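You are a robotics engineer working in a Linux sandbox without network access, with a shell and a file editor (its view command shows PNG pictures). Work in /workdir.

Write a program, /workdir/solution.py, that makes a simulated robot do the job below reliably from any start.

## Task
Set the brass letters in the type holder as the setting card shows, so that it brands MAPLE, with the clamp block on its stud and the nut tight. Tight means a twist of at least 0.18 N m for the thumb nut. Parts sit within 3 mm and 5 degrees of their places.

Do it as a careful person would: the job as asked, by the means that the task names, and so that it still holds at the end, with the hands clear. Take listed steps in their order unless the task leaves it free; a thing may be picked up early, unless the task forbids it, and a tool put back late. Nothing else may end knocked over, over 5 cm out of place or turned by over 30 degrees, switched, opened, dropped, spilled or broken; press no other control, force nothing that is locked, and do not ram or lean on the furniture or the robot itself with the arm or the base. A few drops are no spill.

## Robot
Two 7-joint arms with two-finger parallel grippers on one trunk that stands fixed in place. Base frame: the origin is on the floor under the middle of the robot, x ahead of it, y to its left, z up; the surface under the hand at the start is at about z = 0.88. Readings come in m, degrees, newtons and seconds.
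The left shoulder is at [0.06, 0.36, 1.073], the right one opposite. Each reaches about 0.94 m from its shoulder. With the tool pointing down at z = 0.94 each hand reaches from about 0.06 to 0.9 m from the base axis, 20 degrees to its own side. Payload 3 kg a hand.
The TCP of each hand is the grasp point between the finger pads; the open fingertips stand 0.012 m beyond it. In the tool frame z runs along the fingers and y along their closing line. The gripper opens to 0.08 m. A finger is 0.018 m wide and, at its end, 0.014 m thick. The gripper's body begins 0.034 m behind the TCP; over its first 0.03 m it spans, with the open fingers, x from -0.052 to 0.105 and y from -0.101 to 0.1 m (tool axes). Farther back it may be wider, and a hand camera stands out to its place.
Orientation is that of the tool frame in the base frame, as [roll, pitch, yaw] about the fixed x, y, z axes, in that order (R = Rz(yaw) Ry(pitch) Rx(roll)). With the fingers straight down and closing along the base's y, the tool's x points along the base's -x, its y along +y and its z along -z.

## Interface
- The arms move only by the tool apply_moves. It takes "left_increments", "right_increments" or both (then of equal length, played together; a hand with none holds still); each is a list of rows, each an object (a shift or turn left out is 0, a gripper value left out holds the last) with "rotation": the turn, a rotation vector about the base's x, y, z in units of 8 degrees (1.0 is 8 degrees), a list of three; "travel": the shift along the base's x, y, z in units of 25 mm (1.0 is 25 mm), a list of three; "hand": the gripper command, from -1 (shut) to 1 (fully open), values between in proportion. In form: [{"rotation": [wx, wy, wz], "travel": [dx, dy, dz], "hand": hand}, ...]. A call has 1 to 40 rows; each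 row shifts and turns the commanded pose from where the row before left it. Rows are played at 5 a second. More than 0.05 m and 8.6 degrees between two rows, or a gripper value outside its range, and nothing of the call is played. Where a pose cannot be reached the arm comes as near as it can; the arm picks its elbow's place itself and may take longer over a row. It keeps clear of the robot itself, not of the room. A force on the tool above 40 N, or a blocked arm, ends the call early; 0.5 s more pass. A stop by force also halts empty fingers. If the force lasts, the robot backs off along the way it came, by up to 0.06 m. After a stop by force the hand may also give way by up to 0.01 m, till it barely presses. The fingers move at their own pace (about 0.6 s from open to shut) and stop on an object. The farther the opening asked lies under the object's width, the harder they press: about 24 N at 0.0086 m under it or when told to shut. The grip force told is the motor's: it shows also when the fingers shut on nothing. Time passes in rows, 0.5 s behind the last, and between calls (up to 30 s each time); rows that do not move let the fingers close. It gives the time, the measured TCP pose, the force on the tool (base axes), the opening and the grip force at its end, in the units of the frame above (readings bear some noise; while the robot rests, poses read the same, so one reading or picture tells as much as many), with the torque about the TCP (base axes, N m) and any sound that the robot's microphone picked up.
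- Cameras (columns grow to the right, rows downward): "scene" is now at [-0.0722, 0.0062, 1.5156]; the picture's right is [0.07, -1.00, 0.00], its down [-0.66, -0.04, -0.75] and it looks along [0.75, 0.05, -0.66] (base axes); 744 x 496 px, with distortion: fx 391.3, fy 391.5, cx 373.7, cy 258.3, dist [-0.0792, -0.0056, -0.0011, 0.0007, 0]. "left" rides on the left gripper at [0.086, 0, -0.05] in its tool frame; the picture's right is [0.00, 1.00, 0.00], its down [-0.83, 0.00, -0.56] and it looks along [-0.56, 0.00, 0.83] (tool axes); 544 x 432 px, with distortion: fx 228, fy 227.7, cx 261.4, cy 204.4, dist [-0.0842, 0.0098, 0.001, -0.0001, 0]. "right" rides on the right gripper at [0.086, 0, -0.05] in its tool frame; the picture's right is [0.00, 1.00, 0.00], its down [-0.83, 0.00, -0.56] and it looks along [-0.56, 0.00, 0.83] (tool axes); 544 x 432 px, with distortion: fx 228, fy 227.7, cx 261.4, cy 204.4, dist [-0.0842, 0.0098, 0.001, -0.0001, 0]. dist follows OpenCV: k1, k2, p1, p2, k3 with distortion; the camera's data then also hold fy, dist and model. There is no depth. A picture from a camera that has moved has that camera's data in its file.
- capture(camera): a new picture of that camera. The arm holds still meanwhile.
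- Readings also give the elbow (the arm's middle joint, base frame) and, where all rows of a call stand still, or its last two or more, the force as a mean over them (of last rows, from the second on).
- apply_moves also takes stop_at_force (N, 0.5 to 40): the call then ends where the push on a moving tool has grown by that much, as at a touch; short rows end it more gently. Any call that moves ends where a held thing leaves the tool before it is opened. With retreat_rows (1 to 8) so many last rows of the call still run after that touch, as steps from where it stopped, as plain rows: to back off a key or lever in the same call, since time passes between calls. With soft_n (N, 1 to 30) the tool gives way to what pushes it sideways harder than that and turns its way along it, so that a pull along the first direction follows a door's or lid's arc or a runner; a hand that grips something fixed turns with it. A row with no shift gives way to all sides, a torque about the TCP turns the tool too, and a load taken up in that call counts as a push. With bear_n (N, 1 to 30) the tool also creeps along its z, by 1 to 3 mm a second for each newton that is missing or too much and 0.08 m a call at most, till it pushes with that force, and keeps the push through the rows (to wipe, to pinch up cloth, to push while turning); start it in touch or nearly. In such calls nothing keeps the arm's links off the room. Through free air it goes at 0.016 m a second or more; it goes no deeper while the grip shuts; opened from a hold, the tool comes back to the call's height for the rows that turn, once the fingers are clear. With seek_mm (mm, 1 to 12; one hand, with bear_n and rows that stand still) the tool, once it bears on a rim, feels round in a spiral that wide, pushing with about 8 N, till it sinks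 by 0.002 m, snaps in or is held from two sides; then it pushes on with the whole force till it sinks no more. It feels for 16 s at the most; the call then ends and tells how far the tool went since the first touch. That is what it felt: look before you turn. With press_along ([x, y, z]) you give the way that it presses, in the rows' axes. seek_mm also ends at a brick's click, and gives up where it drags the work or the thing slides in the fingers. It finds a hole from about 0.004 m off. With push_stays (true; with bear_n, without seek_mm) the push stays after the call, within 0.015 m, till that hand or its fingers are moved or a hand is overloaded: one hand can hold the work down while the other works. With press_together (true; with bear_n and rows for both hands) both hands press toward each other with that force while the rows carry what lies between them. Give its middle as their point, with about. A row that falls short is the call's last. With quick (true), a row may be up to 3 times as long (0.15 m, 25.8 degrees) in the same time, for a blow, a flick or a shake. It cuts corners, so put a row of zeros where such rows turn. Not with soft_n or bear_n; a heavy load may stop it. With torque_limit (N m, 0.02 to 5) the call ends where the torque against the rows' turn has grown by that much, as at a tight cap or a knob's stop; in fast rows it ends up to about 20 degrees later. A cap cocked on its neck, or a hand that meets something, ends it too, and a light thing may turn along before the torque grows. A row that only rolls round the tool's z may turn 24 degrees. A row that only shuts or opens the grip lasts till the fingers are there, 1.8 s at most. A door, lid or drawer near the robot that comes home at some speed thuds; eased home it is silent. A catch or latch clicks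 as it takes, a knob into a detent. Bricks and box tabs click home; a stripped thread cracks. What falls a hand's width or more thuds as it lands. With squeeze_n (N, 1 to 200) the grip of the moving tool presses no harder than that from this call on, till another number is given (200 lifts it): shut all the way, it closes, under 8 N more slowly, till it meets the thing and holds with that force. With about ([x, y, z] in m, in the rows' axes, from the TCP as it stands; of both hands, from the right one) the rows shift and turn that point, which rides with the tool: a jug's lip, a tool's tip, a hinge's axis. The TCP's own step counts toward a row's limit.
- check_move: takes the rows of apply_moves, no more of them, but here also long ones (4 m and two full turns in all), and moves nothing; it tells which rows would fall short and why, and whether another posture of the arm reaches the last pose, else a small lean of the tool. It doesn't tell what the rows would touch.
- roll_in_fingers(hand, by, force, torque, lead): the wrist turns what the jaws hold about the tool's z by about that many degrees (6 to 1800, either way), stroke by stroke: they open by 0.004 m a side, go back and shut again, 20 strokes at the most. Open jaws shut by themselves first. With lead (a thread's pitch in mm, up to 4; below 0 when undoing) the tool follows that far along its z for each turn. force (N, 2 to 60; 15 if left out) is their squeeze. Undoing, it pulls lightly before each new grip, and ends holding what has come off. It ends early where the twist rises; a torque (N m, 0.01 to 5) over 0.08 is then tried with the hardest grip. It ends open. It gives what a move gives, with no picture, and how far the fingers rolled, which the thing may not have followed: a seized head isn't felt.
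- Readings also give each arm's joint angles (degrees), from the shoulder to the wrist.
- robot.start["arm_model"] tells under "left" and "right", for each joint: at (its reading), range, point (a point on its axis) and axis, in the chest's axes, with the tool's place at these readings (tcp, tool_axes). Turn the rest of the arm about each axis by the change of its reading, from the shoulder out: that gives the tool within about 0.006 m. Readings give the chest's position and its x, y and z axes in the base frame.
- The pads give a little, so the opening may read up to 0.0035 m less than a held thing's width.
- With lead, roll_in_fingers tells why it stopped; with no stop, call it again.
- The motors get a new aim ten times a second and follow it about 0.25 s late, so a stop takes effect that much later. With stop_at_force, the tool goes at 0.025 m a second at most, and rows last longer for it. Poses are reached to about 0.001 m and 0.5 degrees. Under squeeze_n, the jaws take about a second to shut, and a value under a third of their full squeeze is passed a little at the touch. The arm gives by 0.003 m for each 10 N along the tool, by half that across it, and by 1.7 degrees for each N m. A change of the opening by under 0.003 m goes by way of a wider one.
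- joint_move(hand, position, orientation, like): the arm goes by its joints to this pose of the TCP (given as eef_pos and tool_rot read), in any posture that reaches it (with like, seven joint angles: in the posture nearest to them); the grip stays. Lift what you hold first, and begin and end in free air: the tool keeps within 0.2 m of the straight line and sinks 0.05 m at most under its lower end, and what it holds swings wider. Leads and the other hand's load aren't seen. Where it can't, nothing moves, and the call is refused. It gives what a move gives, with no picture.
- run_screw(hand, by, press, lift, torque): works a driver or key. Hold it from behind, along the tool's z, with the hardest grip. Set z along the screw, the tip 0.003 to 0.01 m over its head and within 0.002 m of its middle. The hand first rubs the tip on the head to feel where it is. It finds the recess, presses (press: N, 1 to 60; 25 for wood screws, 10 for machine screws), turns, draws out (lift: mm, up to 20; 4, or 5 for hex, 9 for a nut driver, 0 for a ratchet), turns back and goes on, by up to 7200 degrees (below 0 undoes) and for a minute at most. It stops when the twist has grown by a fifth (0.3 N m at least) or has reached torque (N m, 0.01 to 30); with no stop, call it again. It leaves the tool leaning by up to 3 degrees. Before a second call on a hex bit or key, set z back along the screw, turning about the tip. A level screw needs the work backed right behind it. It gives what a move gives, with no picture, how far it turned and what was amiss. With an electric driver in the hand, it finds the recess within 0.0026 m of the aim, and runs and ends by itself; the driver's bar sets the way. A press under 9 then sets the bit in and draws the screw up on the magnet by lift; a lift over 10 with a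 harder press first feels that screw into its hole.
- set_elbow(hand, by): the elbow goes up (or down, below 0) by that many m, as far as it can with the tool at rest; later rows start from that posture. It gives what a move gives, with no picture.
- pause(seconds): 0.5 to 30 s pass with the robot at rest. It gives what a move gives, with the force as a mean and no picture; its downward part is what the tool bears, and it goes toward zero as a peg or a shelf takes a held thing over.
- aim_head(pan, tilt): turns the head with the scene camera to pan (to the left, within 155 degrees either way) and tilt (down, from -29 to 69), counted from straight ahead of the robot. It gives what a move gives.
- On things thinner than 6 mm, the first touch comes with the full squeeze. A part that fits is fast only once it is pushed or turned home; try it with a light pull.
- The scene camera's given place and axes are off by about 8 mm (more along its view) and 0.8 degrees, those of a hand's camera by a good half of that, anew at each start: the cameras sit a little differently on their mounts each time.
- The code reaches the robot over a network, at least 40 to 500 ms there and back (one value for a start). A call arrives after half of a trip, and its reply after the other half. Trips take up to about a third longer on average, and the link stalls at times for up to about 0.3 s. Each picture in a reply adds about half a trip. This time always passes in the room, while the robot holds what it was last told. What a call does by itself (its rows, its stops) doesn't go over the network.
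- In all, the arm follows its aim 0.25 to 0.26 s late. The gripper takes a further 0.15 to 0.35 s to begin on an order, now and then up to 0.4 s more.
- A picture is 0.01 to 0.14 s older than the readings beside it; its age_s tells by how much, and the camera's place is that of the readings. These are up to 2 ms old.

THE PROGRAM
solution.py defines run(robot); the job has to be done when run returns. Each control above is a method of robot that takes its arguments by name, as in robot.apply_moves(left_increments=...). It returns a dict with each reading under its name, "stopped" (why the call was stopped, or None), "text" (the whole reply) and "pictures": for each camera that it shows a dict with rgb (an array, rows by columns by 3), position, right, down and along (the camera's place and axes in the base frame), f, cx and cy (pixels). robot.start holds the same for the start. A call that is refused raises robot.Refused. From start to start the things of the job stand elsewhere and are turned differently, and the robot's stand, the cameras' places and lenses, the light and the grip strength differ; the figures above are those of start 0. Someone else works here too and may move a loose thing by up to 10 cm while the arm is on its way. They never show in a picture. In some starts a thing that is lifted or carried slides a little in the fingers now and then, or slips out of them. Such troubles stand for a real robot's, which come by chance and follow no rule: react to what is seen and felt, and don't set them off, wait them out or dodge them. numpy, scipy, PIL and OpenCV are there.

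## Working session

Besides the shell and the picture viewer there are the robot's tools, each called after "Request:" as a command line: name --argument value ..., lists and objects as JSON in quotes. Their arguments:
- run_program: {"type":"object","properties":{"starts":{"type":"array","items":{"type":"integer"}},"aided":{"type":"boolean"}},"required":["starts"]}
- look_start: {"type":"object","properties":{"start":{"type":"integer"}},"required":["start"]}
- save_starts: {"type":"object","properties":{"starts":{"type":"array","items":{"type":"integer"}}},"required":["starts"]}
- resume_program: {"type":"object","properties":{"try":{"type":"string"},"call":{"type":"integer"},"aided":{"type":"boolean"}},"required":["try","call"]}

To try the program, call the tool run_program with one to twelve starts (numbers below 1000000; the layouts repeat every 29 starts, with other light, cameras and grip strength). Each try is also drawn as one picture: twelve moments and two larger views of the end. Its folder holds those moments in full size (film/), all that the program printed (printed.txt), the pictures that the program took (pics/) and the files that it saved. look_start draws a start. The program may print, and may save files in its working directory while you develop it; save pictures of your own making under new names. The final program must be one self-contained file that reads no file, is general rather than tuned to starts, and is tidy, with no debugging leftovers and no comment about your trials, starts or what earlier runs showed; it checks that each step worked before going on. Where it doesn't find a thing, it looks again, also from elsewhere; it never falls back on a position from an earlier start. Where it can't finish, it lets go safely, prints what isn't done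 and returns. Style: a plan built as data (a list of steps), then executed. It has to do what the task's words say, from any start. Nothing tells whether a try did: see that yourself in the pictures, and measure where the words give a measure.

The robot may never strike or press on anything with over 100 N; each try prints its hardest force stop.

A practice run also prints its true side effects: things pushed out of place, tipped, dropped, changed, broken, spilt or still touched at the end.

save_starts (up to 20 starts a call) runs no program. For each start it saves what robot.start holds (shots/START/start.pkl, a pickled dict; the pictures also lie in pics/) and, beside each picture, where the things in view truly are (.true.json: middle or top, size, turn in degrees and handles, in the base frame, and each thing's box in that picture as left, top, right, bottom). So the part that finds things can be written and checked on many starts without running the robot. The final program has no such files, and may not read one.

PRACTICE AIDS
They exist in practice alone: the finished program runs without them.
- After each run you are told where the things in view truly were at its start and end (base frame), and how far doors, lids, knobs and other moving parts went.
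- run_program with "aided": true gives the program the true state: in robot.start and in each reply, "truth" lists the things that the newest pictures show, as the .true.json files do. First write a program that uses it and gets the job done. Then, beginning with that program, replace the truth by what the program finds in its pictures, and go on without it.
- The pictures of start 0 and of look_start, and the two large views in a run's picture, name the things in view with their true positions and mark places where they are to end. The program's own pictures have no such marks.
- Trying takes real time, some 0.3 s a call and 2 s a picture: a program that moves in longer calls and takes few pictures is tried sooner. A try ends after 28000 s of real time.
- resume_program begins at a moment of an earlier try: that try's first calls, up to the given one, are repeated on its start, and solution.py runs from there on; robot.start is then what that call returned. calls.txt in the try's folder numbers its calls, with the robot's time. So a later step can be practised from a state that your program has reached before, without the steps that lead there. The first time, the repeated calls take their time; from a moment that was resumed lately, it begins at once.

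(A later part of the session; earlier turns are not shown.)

```bash
cd /workdir && cat src/f_grasp.py; cat dev/load.py dev/data.py; ls dev runs shots
```

```text
# ---------------------------------------------------------------- choosing grasps and places

HOVER = .045                        # over a grasp, from where the camera sees the part
RUN_IN = .007                       # a letter is let into the channel so far short of its place
FLIPS = {2: ((-25, 55), (-15, 57)), 0: ((50, -28), (45, -27))}   # tilts to take and to set down a block


@dataclass(eq=False)
class Grasp:
    thing: Thing
    pose: Pose
    width: float
    opening: float
    cost: float = 0.

    def skin(self):
        """Points all over the part, in the tool's frame."""
        x, y, z = self.thing.size
        return self.pose.to_own(self.thing.to_base(skin((-x / 2, x / 2, -y / 2, y / 2, 0, z), .006)))

    def fits(self, width):
        return abs(width - self.width) < (.007 if self.thing.name == "block" else .003)

    def room(self, relief):
        """The clearance of the open hand on its way down, and of the fingers as they shut."""
        return float(min(relief.clearance(self.pose.to_base(hand_skin(round(opening, 3))))
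                         for opening in (self.opening, self.width + .003)))


@dataclass
class Move:
    """An arm, its grasp of a part, and the tool's pose where the part is put."""
    arm: Arm
    grasp: Grasp
    place: Pose
    cost: float
    result: Thing = None            # the part as it then lies on the bench; None if it goes in the holder


def grasp_of(thing, turn, tilt=0., shift=0., spare=.012, higher=0.):
    """The grasp at a turn from the part's yaw, shifted along the part's x (its y if turned across)."""
    across = turn % 180 == 90 and thing.name != "nut"
    tips = higher + dict(clamp=.006, nut=.003).get(thing.name, max(.003, thing.size[2] - .011))
    if thing.name == "block":
        tips = higher + max(.003, thing.size[2] - .015)
    pose = Pose(thing.to_base([0, shift, 0] if across else [shift, 0, 0]), thing.yaw + turn, tilt)
    pose = pose.moved(-PAD * pose.axes[:, 2] * [1, 1, 0])
    pose = pose.moved(up(tips + .012 * heading(tilt)[0] + .009 * abs(heading(tilt)[1])))
    width = thing.size[0 if across else 1]
    return Grasp(thing, pose, width, width + spare, 150 * higher + abs(tilt) / 40 + (spare < .01) * .6)


def seating_grasps(thing):
    """The grasps from which a part can go straight into the holder."""
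    if thing.name == "nut":
        ways = product(range(0, 360, 30), [0])
    elif thing.name == "clamp":
        ways = product((0, 180), (.002, .007, -.004))
    else:
        clear = max(0., .010 - thing.size[0] / 2)       # of the letter before it in the row
        ways = product((0, 180), (clear, clear + .003))
    return [replace(grasp, cost=grasp.cost + 50 * abs(shift)) for turn, shift in ways for spare in (.012, .006)
            for grasp in [grasp_of(thing, turn, 0, shift, spare)]]


def shifting_grasps(thing):
    """The grasps from which a part can be put elsewhere as it is."""
    turns = range(0, 360, 30 if thing.name == "nut" else 90)
    return [replace(grasp, cost=grasp.cost + 100 * abs(shift))
            for turn, tilt, shift, spare, higher in
            product(turns, (0, -15, 15, 28), (0, -.005, .005), (.012, .006), (0, .0035))
            if thing.name != "nut" or not shift
            for grasp in [grasp_of(thing, turn, tilt, shift, spare, higher * (thing.name != "clamp"))]]


def flipping_grasps(block):
    """The grasps of a block near its face, each with the tilt at which it is then set down on end."""
    return [(replace(grasp, cost=grasp.cost + (80 - abs(end - start)) / 6 + higher * 100), end)
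            for quarter, tilts in FLIPS.items() for start, end in tilts
            for spare, higher in product((.012, .006), (0, .002))
            for grasp in [grasp_of(block, 90 * quarter, start, block.size[0] / 2 - .0065, spare, higher)]]


def wrist_clear(arm, pose, relief):
    ring = [heading(angle) * radius - up(depth)
            for angle in range(0, 360, 30) for radius, depth in ((.03, .07), (.07, .04))]
    return relief.rise(arm.wrist(pose) + np.array(ring), .008) < 0


class Planner:
    """Chooses among the ways to move a part: the clearest and easiest one that an arm reaches."""

    def __init__(self, bench, arms):
        self.bench, self.arms = bench, arms
        self.failed = []            # grasps that were stopped by something unseen

    def takes(self, grasps, relief):
        """Each arm with each of the grasps that is clear and within its reach, the best first."""
        options = []
        for grasp in grasps:
            room = grasp.room(relief)
            tried = sum(span(grasp.pose.point, old.point) < .008 and abs(wrap(grasp.pose.yaw - old.yaw, 180)) < 20
                        for old in self.failed)
            for arm in self.arms if room else ():
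                pose = arm.wound(grasp.pose)
                strain = arm.strain(pose)
                if strain < 1 and wrist_clear(arm, pose, relief):
                    cost = (grasp.cost + .3 * MARGINS.index(room) ** 2 + 2 * strain ** 2 + 8 * tried
                            + arm.parked + (arm.camera_error is None))
                    options.append((arm, replace(grasp, pose=pose, cost=cost), grasp))
        return sorted(options, key=lambda option: option[1].cost)

    def first_reached(self, moves):
        for move in sorted(moves, key=lambda m: m.cost)[:12]:
            pick, place = move.grasp.pose, move.place
            if move.arm.reaches([pick.moved(up(.08)), pick, pick.moved(up(.06)), place.moved(up(.06)), place]):
                return move
        return None

    def seating(self, thing, target, relief):
        """The best move of a part straight to its target in the holder, or None."""
        moves = []
        for arm, grasp, _ in self.takes(seating_grasps(thing), relief):
            for turn in range(0, 360, 45) if thing.name == "nut" else [0]:
                place = arm.wound(grasp.pose.carried(thing, target.shifted(0, 0, turn)))
                if arm.strain(place) < 1 and relief.clearance(place.to_base(hand_skin(0, False))) >= .003:
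                    swing = abs(place.yaw - grasp.pose.yaw) / 300
                    moves.append(Move(arm, grasp, place, grasp.cost + 2 * arm.strain(place) ** 2 + swing))
        return self.first_reached(moves)

    def setting_down(self, arm, grasp, tilt, relief):
        """The best moves that put a grasped part on a free spot, from where it can be taken well."""
        spots = self.bench.free_spots(relief)
        if not spots:
            return []
        points, rooms = (np.array(column) for column in zip(*spots))
        thing, flipped = grasp.thing, abs(tilt - grasp.pose.tilt) > 45
        body = Pose(np.zeros(3), 0, tilt).to_base(grasp.skin())
        tool = Pose(-np.r_[body.mean(0)[:2], body[:, 2].min()], 0, tilt)
        result = Thing(thing.name, np.zeros(3), thing.yaw - grasp.pose.yaw, thing.size, face=thing.face)
        if flipped:
            result = Thing("block", np.zeros(3), 0, (thing.size[2], thing.size[1], BODY + RELIEF))
            thens = [[grasp_of(result, turn), grasp_of(result, turn + 90)] for turn in (0, 180)]
        elif thing.name == "block":
            thens = [[g] for g, _ in flipping_grasps(result)[::4]]
        else:
            thens = [[grasp_of(result, turn)] for turn in (0, 180)]

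        def clear(pose, opening, yaw):
            cloud = Thing(thing.name, np.zeros(3), yaw, thing.size).to_base(pose.to_base(hand_skin(round(opening, 3))))
            return relief.rise(points[:, None] + cloud[cloud[:, 2] < .13], .005) < -.0012

        moves = []
        for yaw in range(0, 360, 20):
            usable = clear(tool, grasp.opening, yaw)
            if not usable.any():
                continue
            ready = [np.all([clear(g.pose, g.opening, yaw) for g in then], 0) for then in thens]
            for index in np.flatnonzero(usable):
                frame = replace(result, foot=points[index], yaw=yaw)
                place = arm.wound(Pose(frame.to_base(tool.point), yaw, tilt))
                if arm.strain(place) >= 1 or span(frame.foot, thing.foot) < .03 * (not flipped):
                    continue
                after = min([other.strain(Pose(frame.to_base(then[0].pose.point), yaw + then[0].pose.yaw,
                                               then[0].pose.tilt)) + .3 * (other is not arm)
                             for then, free in zip(thens, ready) if free[index] for other in self.arms] + [1.5])
                needed = np.hypot(*result.size[:2]) / 2 + .02
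                cost = (grasp.cost + 2 * arm.strain(place) ** 2 + 3 * after ** 2 + 200 * max(0., needed - rooms[index])
                        + 3 * span(frame.foot, thing.foot) + abs(place.yaw - grasp.pose.yaw) / 300)
                if rooms[index] > needed - .015:
                    moves.append(Move(arm, grasp, place, cost, replace(frame, yaw=wrap(yaw + result.yaw))))
        moves = (move for move in sorted(moves, key=lambda m: m.cost) if wrist_clear(arm, move.place, relief))
        return list(islice(moves, 4))

    def best_setting_down(self, tilts, relief):
        """The best move from grasps, each given with the tilt at which it is set down; or None."""
        moves, kinds = [], set()
        for arm, grasp, given in self.takes(tilts, relief):
            kind = arm.side, round(grasp.pose.yaw), grasp.pose.tilt
            if kind not in kinds and len(kinds) < 6 and not any(m.cost < grasp.cost + .5 for m in moves):
                kinds.add(kind)
                moves += self.setting_down(arm, grasp, tilts[given], relief)
        return self.first_reached(moves)

    def shifting(self, thing, relief):
        return self.best_setting_down({grasp: grasp.pose.tilt for grasp in shifting_grasps(thing)}, relief)

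    def flipping(self, block, relief):
        return self.best_setting_down(dict(flipping_grasps(block)), relief)

import sys,pickle,numpy as np,cv2,glob,time
sys.path.insert(0,'/workdir/dev')
import data
def src(upto='z'):
    return ''.join(open(f).read() for f in sorted(glob.glob('/workdir/src/*.py')) if f.split('/')[-1][0]<=upto)
def module(upto='z'):
    import types; m=types.ModuleType('sol'); sys.modules['sol']=m; open('/tmp/sol.py','w').write(src(upto)); exec(compile(src(upto),'/tmp/sol.py','exec'),m.__dict__); return m
def view(S,l):
    hid=[]
    if l['cam']!='scene' and hasattr(S,'finger_solids'):
        p,R=data.tool(l); hid=[s@R.T+p for s in S.finger_solids(l['read'][l['cam']+'_gripper_width'])]
    v=S.View(l['pic'],hid)
    if 'c' in l: v.origin=l['c'].p; v.axes=l['c'].R
    return v
def sheet(ims,cols,out='/workdir/v/a.png',k=1):
    h=max(i.shape[0] for i in ims); w=max(i.shape[1] for i in ims)
    ims=[np.pad(i if i.ndim==3 else np.dstack([i]*3),((0,h-i.shape[0]),(0,w-i.shape[1]),(0,0))) for i in ims]
    while len(ims)%cols: ims.append(ims[0]*0)
    o=np.vstack([np.hstack(ims[i:i+cols]) for i in range(0,len(ims),cols)]).astype(np.uint8)
    cv2.imwrite(out,cv2.resize(o,None,fx=k,fy=k,interpolation=cv2.INTER_AREA if k<1 else cv2.INTER_CUBIC)[...,::-1])
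def cueim(v):
    c=v.cues; o=np.zeros(v.rgb.shape,np.float32)
    for k,col in dict(brass=(255,220,0),dark=(0,160,0),wood=(200,0,0),blue=(0,0,255),steel=(0,255,255),bare=(90,90,90)).items(): o+=c[k][...,None]*col
    return o.clip(0,255)*(0.4+0.6*v.open[...,None])
import sys; sys.path.insert(0,'/workdir/dev')
from geo import *
import os
def tool(l):
    h=l['cam']; return np.array(l['read'][h+'_eef_pos']),Rot.from_euler('xyz',l['read'][h+'_tool_rot'],degrees=True).as_matrix()
sift=cv2.SIFT_create(contrastThreshold=0.008)
def calib(L,verbose=False,use=None):
    cams=[Cam(l['pic']) for l in L]
    T=[tool(l) for l in L]
    Rm=Rot.from_matrix([R.T@c.R for (p,R),c in zip(T,cams)]).mean().as_matrix()
    t0=np.mean([R.T@(c.p-p) for (p,R),c in zip(T,cams)],0)
    for c,(p,R) in zip(cams,T): c.p=p+c.R@Rm.T@t0
    F=[]
    idx=range(len(cams)) if use is None else use
    for i in idx:
        c=cams[i]
        ctr=c.hit([[261,150]],0.88)[0]
        im,P=c.ortho(ctr,[0,-1,0],[-1,0,0],600,600,0.0008)
        uv=c.proj(P); m=(uv[...,0]>10)&(uv[...,0]<534)&(uv[...,1]>8)&(uv[...,1]<258)
        k,d=sift.detectAndCompute(cv2.cvtColor(im,cv2.COLOR_RGB2GRAY),m.astype(np.uint8))
        xy=np.array([q.pt for q in k]); W=ctr+np.c_[-(xy[:,1]-299.5),-(xy[:,0]-299.5),0*xy[:,0]]*0.0008
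        F.append((i,W,c.proj(W),d))
    M=[]
    for a in range(len(F)):
        for b in range(a+1,len(F)):
            mm=cv2.BFMatcher().knnMatch(F[a][3],F[b][3],k=2)
            g=[(x.queryIdx,x.trainIdx) for x,y in mm if x.distance<0.7*y.distance and np.linalg.norm(F[a][1][x.queryIdx]-F[b][1][x.trainIdx])<0.025]
            if len(g)>5:
                g=np.array(g); i,j=F[a][0],F[b][0]; M.append((i,j,cams[i].norm(F[a][2][g[:,0]]),cams[j].norm(F[b][2][g[:,1]])))
    def hit(c,n,z): d=n@c.R.T; return (c.p+d*((z-c.p[2])/d[:,2])[:,None])[:,:2]
    def res(x):
        cc=[c.corrected(x) for c in cams]
        return np.concatenate([(hit(cc[i],a,0.88)-hit(cc[j],b,0.88)).ravel() for i,j,a,b in M])*1000
    x=np.zeros(6)
    for fs in [2,0.7,0.3]: x=least_squares(res,x,loss='cauchy',f_scale=fs,x_scale=1e-3).x
    if verbose: print(len(cams),sum(len(m[2]) for m in M),np.round(t0*1000,1),np.round((t0+Rm@x[:3])*1000,2),np.round(np.degrees(x[3:]),2),np.round(np.median(abs(res(x))),2),np.round(Rot.from_matrix(Rm).as_rotvec(degrees=True),1),cams[0].K[0,0])
    return [c.corrected(x) for c in cams]
def load(run):
    f=f'/workdir/runs/{run}/cal.pkl'
    if os.path.exists(f): return pickle.load(open(f,'rb'))
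    L=pickle.load(open(f'/workdir/runs/{run}/log.pkl','rb'))
    for h in('left','right'):
        S=[l for l in L if l['cam']==h]
        print(run,h); calib(S,True,range(4))
        for l,c in zip(S,calib(S,True)): l['c']=c
    pickle.dump(L,open(f,'wb')); return L
RUNS=['005_start%d'%s for s in(2,4,7,9,15,18)]
if __name__=='__main__':
    G={}; ly=[]
    for r in RUNS:
        for l in load(r):
            t=l['T'].get(l['tag'])
            if not t: continue
            a=np.radians(t['yaw']); ex=[np.cos(a),np.sin(a),0]; ey=[np.sin(a),-np.cos(a),0]
            if t['tilt']==0:
                z=t['foot_top_z'][1]-(0.001 if 'letter' in l['tag'] else 0)
                G.setdefault(l['tag'],[]).append(l['c'].ortho([*t['centre'][:2],z],ex,ey,170,170,0.0002 if 'clamp' not in l['tag'] else 0.0003)[0])
            else:
                uv=l['c'].proj(np.array(t['centre'])); ly.append(cv2.resize(cv2.getRectSubPix(l['c'].rgb,(85,85),tuple(uv)),None,fx=3,fy=3,interpolation=cv2.INTER_CUBIC))
    cv2.imwrite('/workdir/v/a.png',np.vstack([np.hstack((G[k]*3)[:8]) for k in sorted(G)])[...,::-1])
    while len(ly)%6: ly.append(ly[0]*0)
    cv2.imwrite('/workdir/v/b.png',np.vstack([np.hstack(ly[i:i+6]) for i in range(0,len(ly),6)])[...,::-1])
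dev:
ba.py
base.py
base2.py
data.py
ex1.py
ex2.py
ex3.py
ex4.py
ex5.py
ex6.py
geo.py
load.py
m1.py
m2.py
m3.py

runs:
002_start1
003_start0
004_start0
005_start15
005_start18
005_start2
005_start4
005_start7
005_start9
006_start10
007_start7
008_start7
009_start11
010_start14

shots:
0
1
10
11
12
13
14
15
16
17
18
19
2
3
4
5
6
7
8
9
```

```bash
cd /workdir && cat dev/base2.py dev/ex4.py | head -230; cat shots/0/pics/*scene.true.json | head -c 2500
```

```text
import numpy as np, cv2, pickle, time
from scipy.spatial.transform import Rotation as Rot
def Rz(d): return Rot.from_euler('z',d,degrees=True).as_matrix()
def Ry(d): return Rot.from_euler('y',d,degrees=True).as_matrix()
def Rx(d): return Rot.from_euler('x',d,degrees=True).as_matrix()
DOWN=np.diag([-1.,1,-1])
def down(yaw=0,tilt=0): return Rz(yaw)@DOWN@Ry(tilt)
LOG=[]
class Arm:
    def __init__(s,robot,h):
        s.r=robot; s.h=h; s.last=robot.start; s.sync(); s.yaw=np.degrees(np.arctan2(-s.R[0,1],s.R[1,1]))
        if h=='right' and s.yaw<-100: s.yaw+=360
        if h=='left' and s.yaw>100: s.yaw-=360
        s.tilt=0
    @property
    def p(s): return np.array(s.last[s.h+'_eef_pos'])
    @property
    def R(s): return Rot.from_euler('xyz',s.last[s.h+'_tool_rot'],degrees=True).as_matrix()
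    def sync(s): s.aim=s.p; s.aimR=s.R
    def show(s,tag,tgt=None):
        l=s.last;h=s.h
        print(f"{l['clock']:.0f}",tag,np.round(s.p,4).tolist(),'' if tgt is None else np.round((s.p-tgt)*1000,1).tolist(),'r',np.round(Rot.from_matrix(s.R@down(s.yaw,s.tilt).T).as_rotvec(degrees=True),1).tolist(),'F',l[h+'_contact_force'],'M',l[h+'_moment'],'w',l[h+'_gripper_width'],l[h+'_grasp_force'],(l["stopped"] or "")[:75])
    def send(s,rows,**kw):
        s.last=s.r.apply_moves(**{s.h+'_increments':rows},**kw)
    def go(s,p,yaw=None,tilt=None,grip=None,step=0.03,still=1,tag='go',**kw):
        yaw=s.yaw if yaw is None else yaw; tilt=s.tilt if tilt is None else tilt
        p=np.array(p,float); d=p-s.aim
        n=int(max(1,np.ceil(np.linalg.norm(d)/step),np.ceil(np.hypot(yaw-s.yaw,tilt-s.tilt)/7.5)))
        rows=[];R0=s.aimR
        for i in range(1,n+1):
            R1=down(s.yaw+(yaw-s.yaw)*i/n,s.tilt+(tilt-s.tilt)*i/n)
            rows.append({'travel':(d/n/0.025).tolist(),'rotation':(Rot.from_matrix(R1@R0.T).as_rotvec(degrees=True)/8).tolist()}); R0=R1
            if grip is not None: rows[-1]['hand']=grip/0.04-1
        rows+=[{}]*still
        for i in range(0,len(rows),40): s.send(rows[i:i+40],**kw)
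        s.yaw,s.tilt=yaw,tilt; s.aim=p; s.aimR=R0
        if s.last["stopped"] or np.linalg.norm(s.p-p)>0.003: s.sync()
        s.show(tag,p); return s.last['stopped']
    def fine(s,p,tol=0.00035,n=4):
        for i in range(n):
            e=np.array(p)-s.p
            if np.linalg.norm(e[:2])<tol: break
            s.send([{'travel':(e*0.8/0.025).tolist()},{}]); s.show(' fine',p)
        s.aim=np.array(p,float)
    def grip(s,w,**kw):
        s.send([{'hand':w/0.04-1},{}],**kw); s.show('grip')
    def snap(s,tag='',cam=None):
        cam=cam or s.h; r=s.r.capture(camera=cam)
        LOG.append(dict(tag=tag,cam=cam,pic=r['pictures'][cam],read={k:v for k,v in s.last.items() if k not in('pictures','text','truth','arm_model')},truth=r.get('truth')))
        pickle.dump(LOG,open('log.pkl','wb'))
        return {t['name']:t for t in r['truth']}
def tr(s,n):
    t=s.get(n); print('  TRUE',None if t is None else (t['centre'],t['yaw'],t['tilt'],t['foot_top_z']))
def extra(a): print('   >>',[l for l in a.last['text'].split('\n') if not l.startswith(('left','right','chest','head','clock'))])
def run(robot):
    T={t['name']:t for t in robot.start['truth']}
    H=np.array(T['type holder']['centre']); H[2]=0.88; hy=T['type holder']['yaw']
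    def W(u,v,z): return H+Rz(hy)@np.array([u,v,z])
    L=Arm(robot,'left'); a=Arm(robot,'right')
    L.go([0.3,0.62,1.17])
    u=-0.0725
    for k,n in enumerate('elpam'):
        t=T[f'letter {n} type']; w=t['size'][0]; c=np.array(t['centre']); top=t['foot_top_z'][1]-0.002
        yaw=(t['yaw']+180+100)%360-100
        off=Rz(t['yaw'])@np.array([0.002,0,0])
        g=np.array([c[0],c[1],top+0.001])+off
        a.go([*g[:2],0.97],yaw,grip=0.034)
        a.go(g+[0,0,0.02])
        a.go(g,step=0.008,stop_at_force=6,tag='down')
        a.grip(0,squeeze_n=40)
        a.go([*g[:2],0.96],tag='lift')
        lat=[0,0.0008,0.0014,-0.002,0.003][k]
        q=W(u+w/2+0.002+0.004,lat,0.022+0.026)
        a.go(q+[0,0,0.04],hy+180); a.go(q+[0,0,0.015]); a.fine(q+[0,0,0.015]); tr(a.snap('over'),t['name'])
        st=a.go(q+[0,0,0.001],step=0.003,stop_at_force=4,tag='insert')
        if a.p[2]>q[2]+0.005:
            a.send([{}]*3,bear_n=8,seek_mm=4); a.sync(); a.show('seek',q); extra(a)
            tr(a.snap('sought'),t['name'])
            a.go([*a.p[:2],q[2]+0.001])
        a.go(a.aim+Rz(hy)@np.array([-0.009,0,0]),step=0.002,stop_at_force=6,tag='slide'); print('  u',(H[1]-a.p[1])*1000,(u+w/2+0.002)*1000)
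        a.grip(0.032)
        a.go([*a.p[:2],0.97]); tr(a.snap('set'),t['name'])
        u+=w
    for yaw,uu,vv in[(90,0.05,0),(0,0.03,0.05),(45,0.02,0.03),(140,0.02,-0.03),(90,0.0,0)]:
        a.go(W(uu,vv,0.08),yaw,still=2); a.snap('row')
{"time_s": 0.0, "things": [{"name": "letter e type", "centre": [0.761, 0.023, 0.893], "size": [0.016, 0.022, 0.027], "yaw": -90.0, "tilt": 0, "foot_top_z": [0.88, 0.907], "box": [389, 228, 395, 240]}, {"name": "letter l type", "centre": [0.759, -0.18, 0.893], "size": [0.015, 0.022, 0.027], "yaw": 84.0, "tilt": 0, "foot_top_z": [0.88, 0.907], "box": [465, 230, 472, 243]}, {"name": "letter p type", "centre": [0.634, 0.138, 0.893], "size": [0.017, 0.022, 0.027], "yaw": -88.0, "tilt": 0, "foot_top_z": [0.88, 0.907], "box": [338, 259, 347, 272]}, {"name": "letter a type", "centre": [0.537, 0.038, 0.893], "size": [0.02, 0.022, 0.027], "yaw": -76.0, "tilt": 0, "foot_top_z": [0.88, 0.907], "box": [378, 288, 388, 304]}, {"name": "letter m type", "centre": [0.765, 0.183, 0.893], "size": [0.023, 0.022, 0.027], "yaw": -175.0, "tilt": 0, "foot_top_z": [0.88, 0.907], "box": [327, 226, 336, 239]}, {"name": "clamp block", "centre": [0.583, -0.17, 0.886], "size": [0.047, 0.022, 0.012], "yaw": -134.0, "tilt": 0, "foot_top_z": [0.88, 0.892], "box": [463, 276, 486, 294]}, {"name": "thumb nut", "centre": [0.57, -0.104, 0.887], "size": [0.026, 0.026, 0.014], "yaw": 133.0, "tilt": 0, "foot_top_z": [0.88, 0.894], "box": [440, 282, 451, 294]}, {"name": "vice jaw", "centre": [0.54, -0.3, 0.95], "moves": "slides", "axis": [-1.0, 0.0, 0.0], "now": 0.0, "shut_open": [0.0, 0.08], "box": [512, 260, 588, 312]}, {"name": "letter s type", "centre": [0.72, -0.063, 0.901], "size": [0.018, 0.022, 0.027], "yaw": -88.0, "tilt": 0, "foot_top_z": [0.888, 0.915], "box": [421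, 236, 429, 249]}, {"name": "type board", "centre": [0.72, -0.015, 0.884], "size": [0.33, 0.05, 0.008], "yaw": -90.0, "tilt": 0, "foot_top_z": [0.88, 0.888], "box": [341, 239, 472, 255]}, {"name": "type holder", "centre": [0.605, 0.02, 0.903], "size": [0.17, 0.072, 0.046], "yaw": -90.0, "tilt": 0, "foot_top_z": [0.88, 0.926], "box": [355, 262, 429, 290]}, {"name": "bench scale tare button", "centre": [0.834, -0.155, 0.899], "handles": [[0.834, -0.155, 0.901]], "moves": "slides", "axis": [0.0, 0.0, -1.0], "now": -0.0, "shut_open": [0.0, 0.002]}, {"name": "vice screw bar", "centre": [0.465, -0.3, 0.926], "handles": [[0.463, -0.3, 0.926]], "moves": "turns", "axis": [-1.0, 0.0, 0.0], "pivot": [0.481, -0.3, 0.926], "now": 0.0, "shut_open": [0.0, 200.0], "box": [507, 302, 591, 324]}, {"name": "setting card", "centre": [0.666, 0.266, 0.922], "size": [0.15, 0.087, 0.084], "yaw": -79.0, "tilt": 0, "foot_top_z": [0.88, 0.964], "box": [26
```

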